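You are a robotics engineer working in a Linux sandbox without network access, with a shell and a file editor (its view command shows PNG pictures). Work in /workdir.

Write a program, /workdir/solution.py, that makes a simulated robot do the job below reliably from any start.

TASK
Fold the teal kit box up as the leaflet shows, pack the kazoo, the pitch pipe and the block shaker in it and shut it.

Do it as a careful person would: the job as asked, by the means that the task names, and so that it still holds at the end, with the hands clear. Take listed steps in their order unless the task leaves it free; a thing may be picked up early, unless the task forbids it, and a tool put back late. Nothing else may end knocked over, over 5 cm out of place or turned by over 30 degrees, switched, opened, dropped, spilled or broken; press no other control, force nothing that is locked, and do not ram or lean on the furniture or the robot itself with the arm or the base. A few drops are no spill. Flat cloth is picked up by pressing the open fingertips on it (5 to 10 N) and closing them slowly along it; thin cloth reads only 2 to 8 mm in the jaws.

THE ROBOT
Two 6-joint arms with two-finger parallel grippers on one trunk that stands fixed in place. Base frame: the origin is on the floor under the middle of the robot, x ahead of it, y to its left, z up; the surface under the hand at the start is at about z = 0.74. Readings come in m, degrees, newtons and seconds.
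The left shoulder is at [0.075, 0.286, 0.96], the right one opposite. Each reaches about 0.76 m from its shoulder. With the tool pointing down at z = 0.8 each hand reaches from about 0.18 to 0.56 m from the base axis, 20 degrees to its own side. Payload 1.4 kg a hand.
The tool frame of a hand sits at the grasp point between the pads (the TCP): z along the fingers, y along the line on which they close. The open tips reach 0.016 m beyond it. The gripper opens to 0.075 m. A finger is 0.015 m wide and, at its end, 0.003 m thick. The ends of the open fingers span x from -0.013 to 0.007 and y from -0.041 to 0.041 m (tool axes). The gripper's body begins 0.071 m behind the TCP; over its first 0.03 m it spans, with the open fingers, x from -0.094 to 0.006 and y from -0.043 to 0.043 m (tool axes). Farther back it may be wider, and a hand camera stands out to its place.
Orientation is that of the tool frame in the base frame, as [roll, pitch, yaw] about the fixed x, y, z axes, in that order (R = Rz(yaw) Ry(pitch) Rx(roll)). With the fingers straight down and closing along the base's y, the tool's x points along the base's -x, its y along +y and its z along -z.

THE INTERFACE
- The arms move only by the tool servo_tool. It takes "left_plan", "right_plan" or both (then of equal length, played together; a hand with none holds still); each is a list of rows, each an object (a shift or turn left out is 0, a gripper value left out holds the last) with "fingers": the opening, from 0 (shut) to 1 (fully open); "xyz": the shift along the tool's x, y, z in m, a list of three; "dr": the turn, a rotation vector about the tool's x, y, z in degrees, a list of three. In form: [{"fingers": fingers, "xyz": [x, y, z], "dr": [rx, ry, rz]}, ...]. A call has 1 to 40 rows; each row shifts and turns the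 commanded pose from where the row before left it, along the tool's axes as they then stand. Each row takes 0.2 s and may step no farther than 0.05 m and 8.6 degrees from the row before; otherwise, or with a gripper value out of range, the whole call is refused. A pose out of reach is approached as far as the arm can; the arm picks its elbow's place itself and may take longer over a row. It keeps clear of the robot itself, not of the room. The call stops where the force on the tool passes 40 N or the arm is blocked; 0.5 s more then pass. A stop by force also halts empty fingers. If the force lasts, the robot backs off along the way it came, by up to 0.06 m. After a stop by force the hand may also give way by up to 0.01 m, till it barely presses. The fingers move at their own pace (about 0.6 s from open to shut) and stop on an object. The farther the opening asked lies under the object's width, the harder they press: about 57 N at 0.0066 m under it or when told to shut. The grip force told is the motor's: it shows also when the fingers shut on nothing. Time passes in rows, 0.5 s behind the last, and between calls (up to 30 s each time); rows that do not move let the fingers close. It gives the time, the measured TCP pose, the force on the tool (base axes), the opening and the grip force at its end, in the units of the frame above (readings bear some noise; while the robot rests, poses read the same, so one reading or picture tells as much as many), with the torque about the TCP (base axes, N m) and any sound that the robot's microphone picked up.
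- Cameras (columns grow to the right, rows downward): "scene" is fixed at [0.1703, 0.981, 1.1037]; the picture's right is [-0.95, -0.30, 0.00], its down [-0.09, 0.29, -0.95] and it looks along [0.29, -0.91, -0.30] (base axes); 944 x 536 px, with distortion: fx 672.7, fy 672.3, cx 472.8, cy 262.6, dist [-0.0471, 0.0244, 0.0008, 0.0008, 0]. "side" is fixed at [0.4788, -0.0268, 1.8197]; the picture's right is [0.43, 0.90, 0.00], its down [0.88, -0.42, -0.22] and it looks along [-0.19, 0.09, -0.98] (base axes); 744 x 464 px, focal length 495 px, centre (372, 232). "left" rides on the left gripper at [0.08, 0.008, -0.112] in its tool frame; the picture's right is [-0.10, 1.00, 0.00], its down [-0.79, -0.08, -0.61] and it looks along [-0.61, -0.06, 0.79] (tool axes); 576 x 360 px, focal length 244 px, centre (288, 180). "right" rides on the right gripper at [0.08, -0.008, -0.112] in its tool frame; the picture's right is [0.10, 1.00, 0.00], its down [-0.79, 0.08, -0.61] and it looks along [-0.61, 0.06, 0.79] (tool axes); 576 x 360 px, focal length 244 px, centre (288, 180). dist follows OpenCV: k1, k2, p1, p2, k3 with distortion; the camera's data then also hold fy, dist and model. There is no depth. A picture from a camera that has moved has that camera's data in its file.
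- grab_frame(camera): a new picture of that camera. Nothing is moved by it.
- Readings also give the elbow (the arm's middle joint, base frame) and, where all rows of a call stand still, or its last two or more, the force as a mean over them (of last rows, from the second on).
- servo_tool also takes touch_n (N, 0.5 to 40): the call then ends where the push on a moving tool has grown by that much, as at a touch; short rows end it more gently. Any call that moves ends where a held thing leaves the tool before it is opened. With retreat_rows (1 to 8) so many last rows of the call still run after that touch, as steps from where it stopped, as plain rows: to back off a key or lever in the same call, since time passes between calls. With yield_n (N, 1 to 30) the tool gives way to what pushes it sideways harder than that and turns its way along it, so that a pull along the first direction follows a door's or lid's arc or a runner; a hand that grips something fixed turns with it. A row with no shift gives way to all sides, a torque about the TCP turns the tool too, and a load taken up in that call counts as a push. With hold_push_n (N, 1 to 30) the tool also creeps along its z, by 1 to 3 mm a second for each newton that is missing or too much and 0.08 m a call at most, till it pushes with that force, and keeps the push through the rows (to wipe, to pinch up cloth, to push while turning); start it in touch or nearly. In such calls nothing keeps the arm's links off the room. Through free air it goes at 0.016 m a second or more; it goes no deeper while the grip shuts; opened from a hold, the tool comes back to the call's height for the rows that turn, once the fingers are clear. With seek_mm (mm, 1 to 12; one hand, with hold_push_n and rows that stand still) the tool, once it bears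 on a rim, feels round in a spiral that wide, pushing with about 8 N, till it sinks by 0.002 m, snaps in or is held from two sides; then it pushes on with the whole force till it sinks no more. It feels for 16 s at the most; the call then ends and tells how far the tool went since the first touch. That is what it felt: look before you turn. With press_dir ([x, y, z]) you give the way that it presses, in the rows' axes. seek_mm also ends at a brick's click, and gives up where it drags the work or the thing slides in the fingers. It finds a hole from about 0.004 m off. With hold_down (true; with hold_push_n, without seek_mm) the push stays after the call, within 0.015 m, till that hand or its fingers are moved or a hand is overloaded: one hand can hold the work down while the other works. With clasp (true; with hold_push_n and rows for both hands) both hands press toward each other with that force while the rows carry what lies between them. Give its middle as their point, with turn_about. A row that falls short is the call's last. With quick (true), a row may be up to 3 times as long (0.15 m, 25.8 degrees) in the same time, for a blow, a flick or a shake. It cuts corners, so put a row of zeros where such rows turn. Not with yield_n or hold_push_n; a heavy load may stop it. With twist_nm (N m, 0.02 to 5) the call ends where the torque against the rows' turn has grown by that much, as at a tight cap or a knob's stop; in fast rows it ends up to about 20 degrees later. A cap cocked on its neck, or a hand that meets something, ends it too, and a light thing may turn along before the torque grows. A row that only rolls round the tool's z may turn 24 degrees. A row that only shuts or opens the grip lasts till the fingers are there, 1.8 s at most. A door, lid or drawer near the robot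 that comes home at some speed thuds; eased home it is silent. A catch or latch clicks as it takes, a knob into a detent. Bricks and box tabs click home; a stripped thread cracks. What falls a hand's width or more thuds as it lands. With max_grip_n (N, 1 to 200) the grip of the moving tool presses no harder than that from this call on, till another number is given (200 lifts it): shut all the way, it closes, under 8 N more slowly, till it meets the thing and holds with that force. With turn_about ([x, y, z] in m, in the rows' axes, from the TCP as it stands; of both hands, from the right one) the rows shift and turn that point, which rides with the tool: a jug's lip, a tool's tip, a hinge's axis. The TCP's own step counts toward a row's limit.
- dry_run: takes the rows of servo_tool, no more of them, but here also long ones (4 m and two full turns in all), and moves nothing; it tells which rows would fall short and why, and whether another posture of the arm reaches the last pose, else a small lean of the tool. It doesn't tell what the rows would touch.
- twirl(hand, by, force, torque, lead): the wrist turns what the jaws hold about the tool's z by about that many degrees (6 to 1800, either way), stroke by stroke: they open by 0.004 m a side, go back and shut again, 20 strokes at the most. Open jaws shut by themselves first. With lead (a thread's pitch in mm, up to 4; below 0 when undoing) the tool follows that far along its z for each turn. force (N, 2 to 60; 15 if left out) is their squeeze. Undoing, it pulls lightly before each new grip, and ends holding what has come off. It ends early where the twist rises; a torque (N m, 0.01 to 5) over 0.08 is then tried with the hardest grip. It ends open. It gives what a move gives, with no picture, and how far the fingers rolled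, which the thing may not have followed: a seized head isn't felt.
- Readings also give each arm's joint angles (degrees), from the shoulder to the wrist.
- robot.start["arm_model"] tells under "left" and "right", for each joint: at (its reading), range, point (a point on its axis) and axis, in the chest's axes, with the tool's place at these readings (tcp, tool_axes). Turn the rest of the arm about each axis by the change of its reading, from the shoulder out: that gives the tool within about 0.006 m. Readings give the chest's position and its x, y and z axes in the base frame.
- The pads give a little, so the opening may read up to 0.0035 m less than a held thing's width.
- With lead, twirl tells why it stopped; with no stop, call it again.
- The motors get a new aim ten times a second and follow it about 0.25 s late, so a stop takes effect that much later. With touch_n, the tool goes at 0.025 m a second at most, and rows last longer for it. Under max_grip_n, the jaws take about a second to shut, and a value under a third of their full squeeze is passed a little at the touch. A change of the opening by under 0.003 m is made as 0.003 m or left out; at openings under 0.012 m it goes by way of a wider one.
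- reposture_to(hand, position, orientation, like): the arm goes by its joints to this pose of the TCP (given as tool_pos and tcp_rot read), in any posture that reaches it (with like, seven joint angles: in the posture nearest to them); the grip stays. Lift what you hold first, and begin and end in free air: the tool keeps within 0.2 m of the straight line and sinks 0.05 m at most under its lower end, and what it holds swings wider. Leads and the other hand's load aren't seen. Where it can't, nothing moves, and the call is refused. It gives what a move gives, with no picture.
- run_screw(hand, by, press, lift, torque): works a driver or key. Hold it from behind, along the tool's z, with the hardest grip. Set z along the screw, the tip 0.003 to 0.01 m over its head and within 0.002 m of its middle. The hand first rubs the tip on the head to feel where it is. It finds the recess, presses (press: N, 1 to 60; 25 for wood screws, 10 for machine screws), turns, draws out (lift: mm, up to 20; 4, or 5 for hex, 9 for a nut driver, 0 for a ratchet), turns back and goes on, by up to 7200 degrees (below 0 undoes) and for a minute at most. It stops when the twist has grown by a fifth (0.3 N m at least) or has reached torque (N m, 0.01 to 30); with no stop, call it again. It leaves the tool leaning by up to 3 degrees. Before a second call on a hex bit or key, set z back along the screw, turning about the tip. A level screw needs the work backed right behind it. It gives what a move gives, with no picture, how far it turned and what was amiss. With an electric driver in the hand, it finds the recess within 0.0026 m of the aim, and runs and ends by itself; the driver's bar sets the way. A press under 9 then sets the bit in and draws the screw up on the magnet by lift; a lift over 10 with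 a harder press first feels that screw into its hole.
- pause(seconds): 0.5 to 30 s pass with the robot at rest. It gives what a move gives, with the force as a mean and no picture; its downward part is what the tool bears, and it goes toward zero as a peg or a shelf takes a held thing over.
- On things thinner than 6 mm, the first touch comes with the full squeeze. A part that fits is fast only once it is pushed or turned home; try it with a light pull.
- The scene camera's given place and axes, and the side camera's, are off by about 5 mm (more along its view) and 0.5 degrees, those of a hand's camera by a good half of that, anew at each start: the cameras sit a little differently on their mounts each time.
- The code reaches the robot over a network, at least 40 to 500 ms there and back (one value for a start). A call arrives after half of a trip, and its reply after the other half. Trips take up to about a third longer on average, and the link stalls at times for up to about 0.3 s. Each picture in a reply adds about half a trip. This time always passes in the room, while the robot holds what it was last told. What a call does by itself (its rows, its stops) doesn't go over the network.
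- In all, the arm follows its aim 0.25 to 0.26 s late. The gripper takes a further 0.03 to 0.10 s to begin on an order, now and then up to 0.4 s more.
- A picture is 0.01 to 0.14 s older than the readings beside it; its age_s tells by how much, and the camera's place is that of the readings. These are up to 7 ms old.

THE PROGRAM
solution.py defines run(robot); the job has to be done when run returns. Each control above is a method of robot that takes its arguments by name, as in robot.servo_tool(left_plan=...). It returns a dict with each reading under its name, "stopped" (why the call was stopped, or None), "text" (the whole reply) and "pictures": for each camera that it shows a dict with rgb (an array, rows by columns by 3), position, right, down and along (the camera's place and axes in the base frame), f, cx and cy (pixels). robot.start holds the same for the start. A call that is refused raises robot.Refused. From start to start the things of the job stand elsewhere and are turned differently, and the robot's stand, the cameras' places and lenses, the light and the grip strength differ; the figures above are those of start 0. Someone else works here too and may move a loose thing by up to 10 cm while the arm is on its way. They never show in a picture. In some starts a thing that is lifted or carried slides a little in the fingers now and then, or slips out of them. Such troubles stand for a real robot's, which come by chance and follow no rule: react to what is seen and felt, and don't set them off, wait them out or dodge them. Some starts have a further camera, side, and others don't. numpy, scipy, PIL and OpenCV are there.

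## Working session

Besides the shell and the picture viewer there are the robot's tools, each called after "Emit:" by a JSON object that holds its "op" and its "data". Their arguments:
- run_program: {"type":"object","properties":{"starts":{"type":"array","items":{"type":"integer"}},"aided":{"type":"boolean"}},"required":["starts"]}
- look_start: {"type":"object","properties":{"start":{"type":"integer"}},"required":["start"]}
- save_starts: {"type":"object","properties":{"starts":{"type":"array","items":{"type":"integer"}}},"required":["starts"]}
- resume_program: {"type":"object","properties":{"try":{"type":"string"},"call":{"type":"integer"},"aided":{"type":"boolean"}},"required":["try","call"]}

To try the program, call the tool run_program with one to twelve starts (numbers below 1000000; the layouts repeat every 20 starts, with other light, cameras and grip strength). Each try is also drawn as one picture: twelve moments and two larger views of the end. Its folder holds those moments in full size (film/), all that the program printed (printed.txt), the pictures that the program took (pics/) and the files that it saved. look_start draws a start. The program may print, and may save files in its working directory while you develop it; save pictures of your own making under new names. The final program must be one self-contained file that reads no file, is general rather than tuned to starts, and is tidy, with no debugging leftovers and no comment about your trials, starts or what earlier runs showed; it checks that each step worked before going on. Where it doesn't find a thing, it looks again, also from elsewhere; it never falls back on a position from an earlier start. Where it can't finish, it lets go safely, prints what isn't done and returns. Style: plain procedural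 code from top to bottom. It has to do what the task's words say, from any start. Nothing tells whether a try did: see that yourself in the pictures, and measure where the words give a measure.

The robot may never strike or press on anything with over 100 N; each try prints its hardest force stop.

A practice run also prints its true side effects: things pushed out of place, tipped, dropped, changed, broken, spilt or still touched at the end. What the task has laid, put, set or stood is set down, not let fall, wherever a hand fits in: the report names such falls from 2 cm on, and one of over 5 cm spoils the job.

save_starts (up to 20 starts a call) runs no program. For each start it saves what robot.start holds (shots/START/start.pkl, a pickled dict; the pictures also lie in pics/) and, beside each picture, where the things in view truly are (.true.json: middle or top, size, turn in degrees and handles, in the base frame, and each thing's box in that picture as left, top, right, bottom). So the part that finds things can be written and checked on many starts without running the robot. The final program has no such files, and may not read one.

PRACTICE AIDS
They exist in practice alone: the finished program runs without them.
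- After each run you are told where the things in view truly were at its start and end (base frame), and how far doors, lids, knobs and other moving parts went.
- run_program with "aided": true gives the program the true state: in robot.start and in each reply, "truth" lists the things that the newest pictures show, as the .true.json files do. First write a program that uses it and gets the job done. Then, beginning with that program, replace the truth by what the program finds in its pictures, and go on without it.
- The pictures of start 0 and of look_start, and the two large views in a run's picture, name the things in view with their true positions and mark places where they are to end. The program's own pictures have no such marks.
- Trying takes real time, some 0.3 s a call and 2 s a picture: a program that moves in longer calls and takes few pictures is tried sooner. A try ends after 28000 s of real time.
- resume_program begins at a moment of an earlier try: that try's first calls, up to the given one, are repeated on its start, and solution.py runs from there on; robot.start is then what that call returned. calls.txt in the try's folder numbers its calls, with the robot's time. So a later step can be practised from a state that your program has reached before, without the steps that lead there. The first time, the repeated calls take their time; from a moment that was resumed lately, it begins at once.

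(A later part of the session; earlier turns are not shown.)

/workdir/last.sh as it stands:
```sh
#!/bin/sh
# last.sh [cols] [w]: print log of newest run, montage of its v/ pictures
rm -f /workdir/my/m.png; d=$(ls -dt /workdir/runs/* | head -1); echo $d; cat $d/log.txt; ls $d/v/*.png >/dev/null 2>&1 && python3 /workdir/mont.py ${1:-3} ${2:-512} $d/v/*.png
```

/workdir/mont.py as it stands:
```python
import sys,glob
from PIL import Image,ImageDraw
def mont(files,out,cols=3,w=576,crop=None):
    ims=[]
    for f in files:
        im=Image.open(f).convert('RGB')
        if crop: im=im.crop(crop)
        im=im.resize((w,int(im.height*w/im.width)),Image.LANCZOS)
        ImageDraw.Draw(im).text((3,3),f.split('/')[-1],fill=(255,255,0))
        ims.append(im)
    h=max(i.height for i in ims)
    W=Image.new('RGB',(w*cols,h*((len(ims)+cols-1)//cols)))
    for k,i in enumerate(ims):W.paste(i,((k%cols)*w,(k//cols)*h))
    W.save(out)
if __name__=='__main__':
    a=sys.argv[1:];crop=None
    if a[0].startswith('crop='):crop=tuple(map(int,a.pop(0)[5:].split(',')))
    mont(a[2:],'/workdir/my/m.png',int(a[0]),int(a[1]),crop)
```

Emit:
{"op": "run_program", "data": {"starts": [13], "aided": true}}

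```text
start 13: the program ran to its end; ended at 306 s after 123 calls; force stops 0; side effects: wb box is still touched; picture: runs/020_start13/film.png
truly, at the start (base frame, m): teal kit box middle [0.365, 0.103, 0.741], turned -3.0 degrees; kazoo middle [0.323, -0.196, 0.753], turned 91.0 degrees; teal kit box inside top [0.365, 0.104, 0.743], turned -3.0 degrees; pitch pipe middle [0.555, -0.205, 0.749], turned 166.0 degrees; block shaker middle [0.412, -0.341, 0.755], turned -123.0 degrees; teal kit box left side middle [0.261, 0.108, 0.741], turned to 0.0 degrees (shut 90.0, open 0.0); teal kit box front wall middle [0.359, -0.007, 0.741], turned to -0.0 degrees (shut 90.0, open 0.0); teal kit box left front ear middle [0.255, -0.003, 0.741], turned to -0.0 degrees (shut 90.0, open 0.0); teal kit box wall top middle [0.357, -0.032, 0.741], turned to -0.0 degrees (shut 90.0, open 0.0); teal kit box inner wall middle [0.356, -0.058, 0.741], turned to 0.0 degrees (shut 90.0, open 0.0); teal kit box back wall middle [0.371, 0.212, 0.741], turned to -0.0 degrees (shut 90.0, open 0.0); teal kit box right side middle [0.469, 0.097, 0.741], turned to 0.0 degrees (shut 90.0, open 0.0); teal kit box left back ear middle [0.267, 0.217, 0.741], turned to 0.0 degrees (shut 90.0, open 0.0); teal kit box right front ear middle [0.462, -0.015, 0.741], turned to -0.0 degrees (shut 90.0, open 0.0); teal kit box right back ear middle [0.475, 0.205, 0.741], turned to 0.0 degrees (shut 90.0, open 0.0); leaflet middle [0.61, 0.089, 0.873], turned -91.0 degrees
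truly, at the end (base frame, m): teal kit box middle [0.366, 0.103, 0.741], turned -3.0 degrees; kazoo middle [0.323, -0.196, 0.753], turned 91.0 degrees; teal kit box inside top [0.367, 0.105, 0.743], turned -3.0 degrees; pitch pipe middle [0.555, -0.205, 0.749], turned 166.0 degrees; block shaker middle [0.412, -0.341, 0.755], turned -123.0 degrees; teal kit box back wall middle [0.373, 0.212, 0.741], turned to 0.0 degrees (shut 90.0, open 0.0); teal kit box right front ear middle [0.445, -0.013, 0.764], turned to 0.9 degrees (shut 90.0, open 0.0); teal kit box left back ear middle [0.286, 0.216, 0.763], turned to -1.1 degrees (shut 90.0, open 0.0); teal kit box right back ear middle [0.458, 0.207, 0.764], turned to -0.2 degrees (shut 90.0, open 0.0); teal kit box front wall middle [0.36, -0.006, 0.742], turned to 0.4 degrees (shut 90.0, open 0.0); teal kit box wall top middle [0.359, -0.032, 0.742], turned to 0.4 degrees (shut 90.0, open 0.0); teal kit box left side middle [0.281, 0.108, 0.764], turned to 79.2 degrees (shut 90.0, open 0.0); teal kit box right side middle [0.452, 0.098, 0.764], turned to 79.9 degrees (shut 90.0, open 0.0); teal kit box inner wall middle [0.358, -0.058, 0.743], turned to 1.1 degrees (shut 90.0, open 0.0); teal kit box lid middle [0.378, 0.316, 0.741], turned to -0.0 degrees (shut 90.0, open 0.0); teal kit box left front ear middle [0.275, -0.004, 0.764], turned to 1.2 degrees (shut 90.0, open 0.0)
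truly, parts that move: teal kit box left side turns from 90 (shut) to 0 (open) degrees: 0 at the start, 0 to 135.7 on the way, 79.2 at the end; teal kit box front wall turns from 90 (shut) to 0 (open) degrees: -0 at the start, -0 to 0.4 on the way, 0.4 at the end; teal kit box left front ear turns from 90 (shut) to 0 (open) degrees: -0 at the start, -2.7 to 3.1 on the way, 1.2 at the end; teal kit box wall top turns from 90 (shut) to 0 (open) degrees: -0 at the start, -0 to 0.4 on the way, 0.4 at the end; teal kit box inner wall turns from 90 (shut) to 0 (open) degrees: 0 at the start, 0 to 1.1 on the way, 1.1 at the end; teal kit box back wall turns from 90 (shut) to 0 (open) degrees: -0 at the start, -0 to -0 on the way, 0 at the end; teal kit box right side turns from 90 (shut) to 0 (open) degrees: 0 at the start, 0 to 138 on the way, 79.9 at the end; teal kit box left back ear turns from 90 (shut) to 0 (open) degrees: 0 at the start, -2.7 to 0 on the way, -1.1 at the end
```

```bash
cd /workdir && ./last.sh 3 512
```

```text
/workdir/runs/020_start13
[4] near side seen 0.3 n140/142 |  | box [365. 103.  -3.] z0 t0
[10]    closed roll -1.7 a 16.2/18 s -1.2 |  | box [364. 103.  -3.] z0 t0 | l [-99.2   3.   -1. ] g61.4/9 F[-1.6 -0.8 28.3]
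[12]    r32 gNone roll 32.1 a 17.7/18 s -32.3 | nS=5.4 | box [364. 103.  -3.] z0 t0 | l [-90.9   2.2  17.3] g53.8/0 F[-1.8 -0.7 24.9]
[14] near side seen 5.9 n123/124 | nS=5.4 | box [364. 103.  -3.] z1 t0
[19]    closed roll -1.6 a 14.5/18 s 3.0 | nS=5.5 | box [363. 103.  -3.] z0 t0 | l [-99.7   4.6  -1.5] g59.5/9 F[-3.9 -1.2 28.3]
[21]    r32 gNone roll 32.7 a 9.5/18 s 2.1 | nS=45.5 | box [363. 103.  -3.] z0 t0 | l [-92.4   4.   17. ] g51.5/1 F[-2.4 -1.4 24.6]
[23] near side seen 20.7 n120/123 | nS=22.2 | box [364. 103.  -3.] z1 t0
[29]    closed roll -1.3 a 30.0/26 s 15.8 | nS=22.2 | box [363. 103.  -3.] z0 t0 | l [-95.3   1.3  -1.7] g72.0/3 F[-2.8  0.9 27.8]
[31]    r32 gNone roll 32.1 a 22.2/26 s 15.3 | nS=72.9 | box [362. 103.  -3.] z0 t0 | l [-82.1   0.4  17.1] g53.1/0 F[-1.2 -0.8 24.8]
[33] near side seen 37.1 n125/126 | nS=39.2 | box [363. 103.  -3.] z1 t0
[39]    closed roll -1.5 a 28.8/28 s 27.6 | nS=39.2 | box [361. 103.  -3.] z0 t0 | l [-90.1   1.2  -1.8] g64.0/5 F[-2.  -0.2 28.4]
[41]    r32 gNone roll 31.5 a 28.0/28 s 24.0 | nS=95.5 | box [361. 103.  -3.] z0 t0 | l [-73.4   0.1  14.3] g44.2/0 F[-0.7 -2.  24.2]
[43] near side seen 52.0 n128/128 | nS=53.8 | box [361. 103.  -3.] z1 t0
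[50]    r29 g20.294999999999998 roll 30.8 a 36.6/34 s 24.0 | nS=135.7 nFE=-2.7 nBE=-2.7 | box [360. 103.  -4.] z0 t0 | l [-62.1   2.7   8.1] g20.5/5 F[-0.4 -2.2 24.5]
[52] near side seen 77.6 n115/120 | nS=79.2 nFE=-1.1 nBE=-1.1 | box [360. 103.  -4.] z1 t0
== state near after call 52
[54] far side seen -0.6 n120/123 | nS=79.2 nFE=-1.1 nBE=-1.1 | box [360. 103.  -4.] z1 t0
[60]    closed roll -3.2 a 18.2/18 s 0.5 | nS=79.2 nFE=-1.1 nBE=-1.1 | box [362. 103.  -3.] z0 t0 | l [91.1  0.4 -2.7] g63.4/21 F[ 3.8 -3.  26.7]
[62]    r32 gNone roll 30.7 a 16.8/18 s -32.4 | nS=79.2 nFE=-1.1 fS=2.7 nBE=-1.1 | box [362. 103.  -3.] z0 t0 | l [84.9  2.1  8.5] g52.8/0 F[ 0.9 -0.2 27.5]
[64] far side seen 2.4 n125/125 | nS=79.2 nFE=-1.1 fS=2.7 nBE=-1.1 | box [362. 103.  -3.] z0 t0
[70]    closed roll -3.2 a 18.0/18 s 3.1 | nS=79.1 nFE=-1.1 fS=3.3 nBE=-1.1 | box [363. 103.  -3.] z0 t0 | l [90.7 -0.7 -3.2] g63.0/21 F[ 7.2 -4.5 26.8]
[72]    r32 gNone roll 30.9 a 12.7/18 s -23.3 | nS=79.1 nFE=-1.1 fS=12.7 nBE=-1.1 | box [362. 103.  -3.] z0 t0 | l [86.   1.3  8.2] g52.5/0 F[ 1.6 -0.2 25.8]
[74] far side seen 11.5 n103/116 | nS=79.1 nFE=-1.1 fS=12.7 nBE=-1.1 | box [362. 103.  -3.] z1 t0
[80]    closed roll -3.1 a 25.2/24 s 10.7 | nS=79.1 nFE=-1.1 fS=12.7 nBE=-1.1 | box [363. 103.  -3.] z0 t0 | l [86.7  1.  -3.4] g69.1/5 F[ 2.1  0.2 26. ]
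[82]    r32 gNone roll 29.9 a 22.6/24 s 13.0 | nS=79.1 nFE=-1.1 fS=66.4 nBE=-1.1 | box [363. 103.  -3.] z0 t0 | l [75.2  2.2  8.9] g56.0/5 F[ 0.2  0.9 27.7]
[84] far side seen 34.2 n116/120 | nS=79.1 nFE=-1.1 fS=35.9 nBE=-1.1 | box [363. 103.  -3.] z1 t0
[90]    closed roll -3.2 a 32.5/28 s 27.6 | nS=79.1 nFE=-1.1 fS=35.9 nBE=-1.1 | box [365. 103.  -3.] z0 t0 | l [85.5  0.7 -3.4] g68.5/5 F[ 3.  -2.1 27.2]
[92]    r32 gNone roll 29.8 a 27.8/28 s 23.9 | nS=79.1 nFE=-1.1 fS=91.5 nBE=-1.1 | box [365. 103.  -3.] z0 t0 | l [67.2  1.6  6.4] g46.1/0 F[-0.1 -0.3 29.3]
[94] far side seen 49.4 n123/125 | nS=79.1 nFE=-1.1 fS=51.5 nBE=-1.1 | box [365. 103.  -3.] z0 t0
[101]    r29 g20.294999999999998 roll 28.6 a 41.1/34 s 22.0 | nS=79.1 nFE=-1.1 fS=138.0 nBE=-1.1 fFE=-7.3 fBE=-7.3 | box [366. 103.  -3.] z0 t0 | l [53.5  1.1  0.3] g21.8/4 F[-0.2  1.4 27.3]
[103] far side seen 78.2 n107/108 | nS=79.1 nFE=-1.1 fS=79.9 nBE=-1.1 | box [366. 103.  -3.] z1 t0
== state sides after call 105
[112]    ear near front ear | nS=106.5 nFE=1.3 WT=0.3 IW=1.0 fS=79.9 nBE=-1.1 | box [366. 103.  -3.] z0 t0 | r [-75.9 -82.7  34.3] g0.0/39 F[-3.2 -4.6  1.4]
[114] near front ear | nS=79.2 nFE=1.2 WT=0.3 IW=1.0 fS=79.9 nBE=-1.1 | box [367. 103.  -3.] z0 t0 | l [-2.8 73.7  2.2] g0.0/0 F[ 0.8  0.2 17.3] | r [-64.3 -97.3  74.9] g0.0/38 F[-0.4 -0.7 -2.6]
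[119]    ear far front ear | nS=79.2 FW=0.4 nFE=1.2 WT=0.4 IW=1.1 fS=79.9 nBE=-1.1 fFE=0.9 | box [366. 103.  -3.] z0 t0 | r [ 64.  -61.2  38.3] g0.0/39 F[-3.2 -4.5 -0.2]
[121] far front ear | nS=79.2 FW=0.4 nFE=1.2 WT=0.4 IW=1.1 fS=79.9 nBE=-1.1 fFE=0.9 | box [366. 103.  -3.] z0 t0 | l [-2.9 73.7  2.2] g0.0/0 F[ 0.3 -0.8 16. ] | r [ 62.2 -98.5  74.5] g0.0/40 F[-1.  -0.2 -2.1]
== state fears after call 123
```

```bash
cd /workdir && ls && cat build.sh last.sh && wc -l src/* && cat src/a_core.py
```

```text
build.sh
cal1.py
cal2.py
dev0.py
exp.py
hand1.py
kin0.py
lag.py
last.sh
lay.py
mont.py
my
off.py
pics
reach.py
rect.py
rmap.py
runs
shots
solution.py
src
start0
tab.py
tab2.py
tab3.py
tips.py
top.py
vis0.py
#!/bin/sh
# usage: build.sh < experiment ; dev build
cd /workdir; cat src/[a-y]_*.py src/z_dev.py - > solution.py; python3 -c "import solution"
#!/bin/sh
# last.sh [cols] [w]: print log of newest run, montage of its v/ pictures
rm -f /workdir/my/m.png; d=$(ls -dt /workdir/runs/* | head -1); echo $d; cat $d/log.txt; ls $d/v/*.png >/dev/null 2>&1 && python3 /workdir/mont.py ${1:-3} ${2:-512} $d/v/*.png
  245 src/a_core.py
  256 src/b_vis.py
  120 src/d_fold.py
   93 src/z_dev.py
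  714 total
import numpy as np
import cv2
from scipy.ndimage import map_coordinates
from scipy.spatial.transform import Rotation

HANDS = ('left', 'right')
MM = 0.001
TABLE_Z = 0.74
JOINTS = [0, 1, 3, 4, 5, 6]                               # the six real joints among the seven readings
FRICTION_LAG = np.array([0.28, 0.7, 0.55, 0.3, 0.4, 0.5])  # degrees by which a moving joint trails its aim
STIFFNESS = np.array([70, 68, 70, 16, 10, 10.0])          # N m per radian by which a joint is held off its aim
SAG = np.array([0, 0.05, 0.1, 0.25, 0.03, 0])             # degrees of unread give per N m of weight
TIP = np.array([0, 0, 0.018])                             # fingertip in the tool frame

# What the program knows. est holds, per hand, six joint offsets (degrees) and the camera's
# shift (mm) and turn (degrees) on its mount, and then the box's x, y (mm) and yaw (degrees).
S = {}
CAL = {'left': slice(0, 12), 'right': slice(12, 24)}
BOX = slice(24, 27)


class Failed(Exception):
    """A step could not be done."""


# ---------------------------------------------------------------- geometry

def turn(v):
    """Rotation matrix of a rotation vector given in degrees."""
    return cv2.Rodrigues(np.radians(np.asarray(v, float)))[0]


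def turn_of(R):
    """Rotation vector, in degrees, of a rotation matrix."""
    return Rotation.from_matrix(R).as_rotvec(degrees=True)


def unit(v):
    v = np.asarray(v, float)
    return v / np.linalg.norm(v)


def aim(yaw, lean=(0, 0)):
    """Tool orientation: fingers down, camera looking towards yaw, then turned about x and y by lean."""
    return turn([lean[0], lean[1], 0]) @ turn([0, 0, yaw]) @ np.diag([-1.0, 1, -1])


def box_frame(est=None):
    """Origin (middle of the box's floor, on the table) and axes of the box; its +y points to the lid."""
    x, y, yaw = (S['est'] if est is None else est)[BOX]
    return np.array([x * MM, y * MM, TABLE_Z]), turn([0, 0, yaw])


def at(xyz, R, fingers=None, push=(0, 0, 0)):
    """A waypoint from the fingertips' place (mm), orientation, opening (mm) and push (N) in the box's frame."""
    origin, axes = box_frame()
    return origin + axes @ np.asarray(xyz, float) * MM, axes @ R, fingers, axes @ push


# ---------------------------------------------------------------- arms

def load_arm(start, hand):
    model = start['arm_model'][hand]
    chest, axes = np.array(start['chest position']), np.array(start['chest axes']).T
    return {'at': np.array(model['at'])[JOINTS], 'range': np.array(model['range'])[JOINTS],
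            'point': np.array(model['point'])[JOINTS] @ axes.T + chest,
            'axis': np.array([axes @ unit(model['axis'][j]) for j in JOINTS]),
            'tcp': axes @ model['tcp'] + chest,
            'R': Rotation.from_matrix(axes @ np.array(model['tool_axes']).T).as_matrix()}


def forward(hand, q):
    """TCP position and orientation, and the joints' points and axes, at the joint angles q."""
    arm = S['arm'][hand]
    R, t, points, axes = np.eye(3), np.zeros(3), [], []
    for point, axis, angle in zip(arm['point'], arm['axis'], q - arm['at']):
        points.append(R @ point + t)
        axes.append(R @ axis)
        Q = turn(axis * angle)
        t, R = R @ (point - Q @ point) + t, R @ Q
    return R @ arm['tcp'] + t, R @ arm['R'], np.array(points), np.array(axes)


def inverse(hand, p, R, q, limits=None):
    """Joint angles near q for a TCP pose, and by how much (m) they miss it."""
    limits = S['arm'][hand]['range'] + [-2, 2] if limits is None else limits
    q = np.array(q, float)
    for _ in range(40):
        here, axes_here, points, axes = forward(hand, q)
        miss = np.r_[p - here, 0.1 * np.radians(turn_of(R @ axes_here.T))]
        if np.linalg.norm(miss) < 2e-5:
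            break
        J = np.r_[np.cross(axes, here - points).T, 0.1 * axes.T]
        step = np.degrees(np.linalg.solve(J.T @ J + 1e-5 * np.eye(6), J.T @ miss))
        q = np.clip(q + step * min(1, 15 / (abs(step).max() + 1e-9)), limits[:, 0], limits[:, 1])
    return q, np.linalg.norm(miss)


def offsets(hand, q, est=None):
    """True joint angles less the read ones: a fixed part and the give under the arm's weight."""
    p, R, points, axes = forward(hand, q)
    weights = [((points[1] + points[2]) / 2, 13, 2), ((points[2] + points[3]) / 2, 10, 3),
               (points[4], 5, 4), (p + R @ [-0.044, 0, -0.12], 10, 6)]
    torque = np.zeros(6)
    for where, newtons, joints in weights:
        arms = where - points[:joints]
        torque[:joints] += newtons * (arms[:, 0] * axes[:joints, 1] - arms[:, 1] * axes[:joints, 0])
    return (S['est'] if est is None else est)[CAL[hand]][:6] + SAG * torque


def read_pose(hand):
    reply = S['reply']
    return (np.array(reply[hand + '_tool_pos']),
            Rotation.from_euler('xyz', reply[hand + '_tcp_rot'], degrees=True).as_matrix())


def read_joints(hand):
    return inverse(hand, *read_pose(hand), np.array(S['reply'][hand + '_joint angles'])[JOINTS])[0]


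def tip_pose(hand):
    """Where the fingertips truly are, in the base frame."""
    q = read_joints(hand)
    p, R = forward(hand, q + offsets(hand, q))[:2]
    return p + R @ TIP, R


def tip_in_box(hand):
    origin, axes = box_frame()
    return (tip_pose(hand)[0] - origin) @ axes / MM


def joints_for(hand, p, R, q):
    """The joint readings at which the fingertips truly have this pose."""
    shift = offsets(hand, q)
    true, miss = inverse(hand, p - R @ TIP, R, q + shift, S['arm'][hand]['range'] + shift[:, None] + [1.5, -1.5])
    return true - offsets(hand, true), miss


def take_up(hand):
    """Start counting the hand's commands from where it stands."""
    q = read_joints(hand)
    S['hand'][hand] = {'command': read_pose(hand), 'goal': tip_pose(hand), 'push': np.zeros(3), 'q': q,
                       'lead': np.zeros(6), 'trim': np.zeros(6)}


def begin(robot):
    S.update(robot=robot, reply=robot.start, hand={}, est=np.zeros(27), angles={},
             arm={hand: load_arm(robot.start, hand) for hand in HANDS})
    spread = [1.0, 1.5, 1.8, 2.2, 2.2, 3.5, 3, 3, 3, 0.3, 0.3, 0.3]
    S['cov'] = np.diag(np.square(spread + spread + [30, 30, 8.0]))
    for hand in HANDS:
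        take_up(hand)


def row_to(hand, q, fingers):
    """The row that takes the hand's command to the joint angles q."""
    state = S['hand'][hand]
    p0, R0 = state['command']
    p, R = forward(hand, q)[:2]
    row = {'xyz': (R0.T @ (p - p0)).tolist(), 'dr': turn_of(R0.T @ R).tolist()}
    if fingers is not None:
        row['fingers'] = float(np.clip(fingers / 75, 0, 1))
    state['command'] = p, R
    return row


def step_to(hand, q, fingers, push):
    """The row to the joint angles q, with each joint aimed ahead by what friction and the push hold it back."""
    state = S['hand'][hand]
    p, R, points, axes = forward(hand, q + offsets(hand, q))
    give = np.degrees(np.cross(axes, p + R @ TIP - points) @ push / STIFFNESS)
    state['lead'] = np.clip(state['lead'] + (q - state['q']) / 0.2, -1, 1)
    state.update(q=q, goal=(p + R @ TIP, R), push=push)
    return row_to(hand, q + FRICTION_LAG * state['lead'] + state['trim'] + give, fingers)


def solve(hand, poses):
    """Joint angles and openings along these fingertip poses."""
    q, path = S['hand'][hand]['q'], []
    for p, R, fingers, push in poses:
        q, miss = joints_for(hand, p, R, q)
        if miss > 0.004:
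            raise Failed(f'the {hand} hand cannot reach {p.round(3).tolist()}')
        path.append((q, fingers, push))
    return path


def play(paths, grip=None):
    """Send joint paths of equal length, 40 rows to a call."""
    for first in range(0, len(next(iter(paths.values()))), 40):
        send({hand: [step_to(hand, *row) for row in path[first:first + 40]] for hand, path in paths.items()}, grip)


def travel(hand, *waypoints):
    """Go through free air by the joints."""
    q0, path = S['hand'][hand]['q'], []
    for q, fingers, push in solve(hand, waypoints):
        n = int(np.ceil(max(np.linalg.norm((q - q0) * [1.2, 1.2, 1, 0, 0, 0]) / 3.5, abs(q - q0).sum() / 8, abs(q - q0).max() / 5.5, 0.1)))
        path += [(q0 + (q - q0) * i / n, fingers, push) for i in range(1, n + 1)]
        q0 = q
    play({hand: path})


def move(step=30, angle=6, rest=0, grip=None, **paths):
    """Move one hand or both together through waypoints (position, orientation, opening in mm or None)."""
    legs = max(len(path) for path in paths.values())
    last = {hand: (*S['hand'][hand]['goal'], S['hand'][hand]['push']) for hand in paths}
    poses = {hand: [] for hand in paths}
    for k in range(legs):
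        ends = {hand: path[min(k, len(path) - 1)] for hand, path in paths.items()}
        turns = {hand: turn_of(last[hand][1].T @ ends[hand][1]) for hand in paths}
        n = int(np.ceil(max(max(np.linalg.norm(ends[hand][0] - last[hand][0]) / MM / step,
                                np.linalg.norm(turns[hand]) / angle,
                                np.linalg.norm(ends[hand][3] - last[hand][2]) / 5, 0.1) for hand in paths)))
        for hand, (p, R, fingers, push) in ends.items():
            p0, R0, push0 = last[hand]
            poses[hand] += [(p0 + (p - p0) * s, R0 @ turn(turns[hand] * s), fingers, push0 + (push - push0) * s)
                            for s in np.arange(1, n + 1) / n]
            last[hand] = p, R, push
    play({hand: solve(hand, poses[hand] + poses[hand][-1:] * rest) for hand in paths}, grip)


def send(rows, grip=None):
    limit = {} if grip is None else {'max_grip_n': grip}
    S['reply'] = reply = S['robot'].servo_tool(**{hand + '_plan': plan for hand, plan in rows.items()}, **limit)
    if reply['stopped'] or 'out of reach' in reply['text']:
        for hand in rows:
            take_up(hand)
        raise Failed(f"a move was cut short: {reply['stopped'] or [l for l in reply['text'].splitlines() if 'reach' in l]}")


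def settle(hand, within=0.8, tries=3):
    """In free air, trim the command till the fingertips stand at their goal."""
    state = S['hand'][hand]
    extra = np.zeros(6)
    for _ in range(tries):
        if np.linalg.norm(tip_pose(hand)[0] - state['goal'][0]) < within * MM:
            break
        error = state['q'] - read_joints(hand)
        off = abs(error) > 0.06
        back = off & (state['lead'] * error < 0.5 * abs(error))
        extra = np.where(back, 0, extra + np.where(off, error, 0))
        state['lead'] = np.where(off, np.sign(error), state['lead'])
        send({hand: [row_to(hand, state['q'] + FRICTION_LAG * state['lead'] + state['trim'] + extra, None)]})
```

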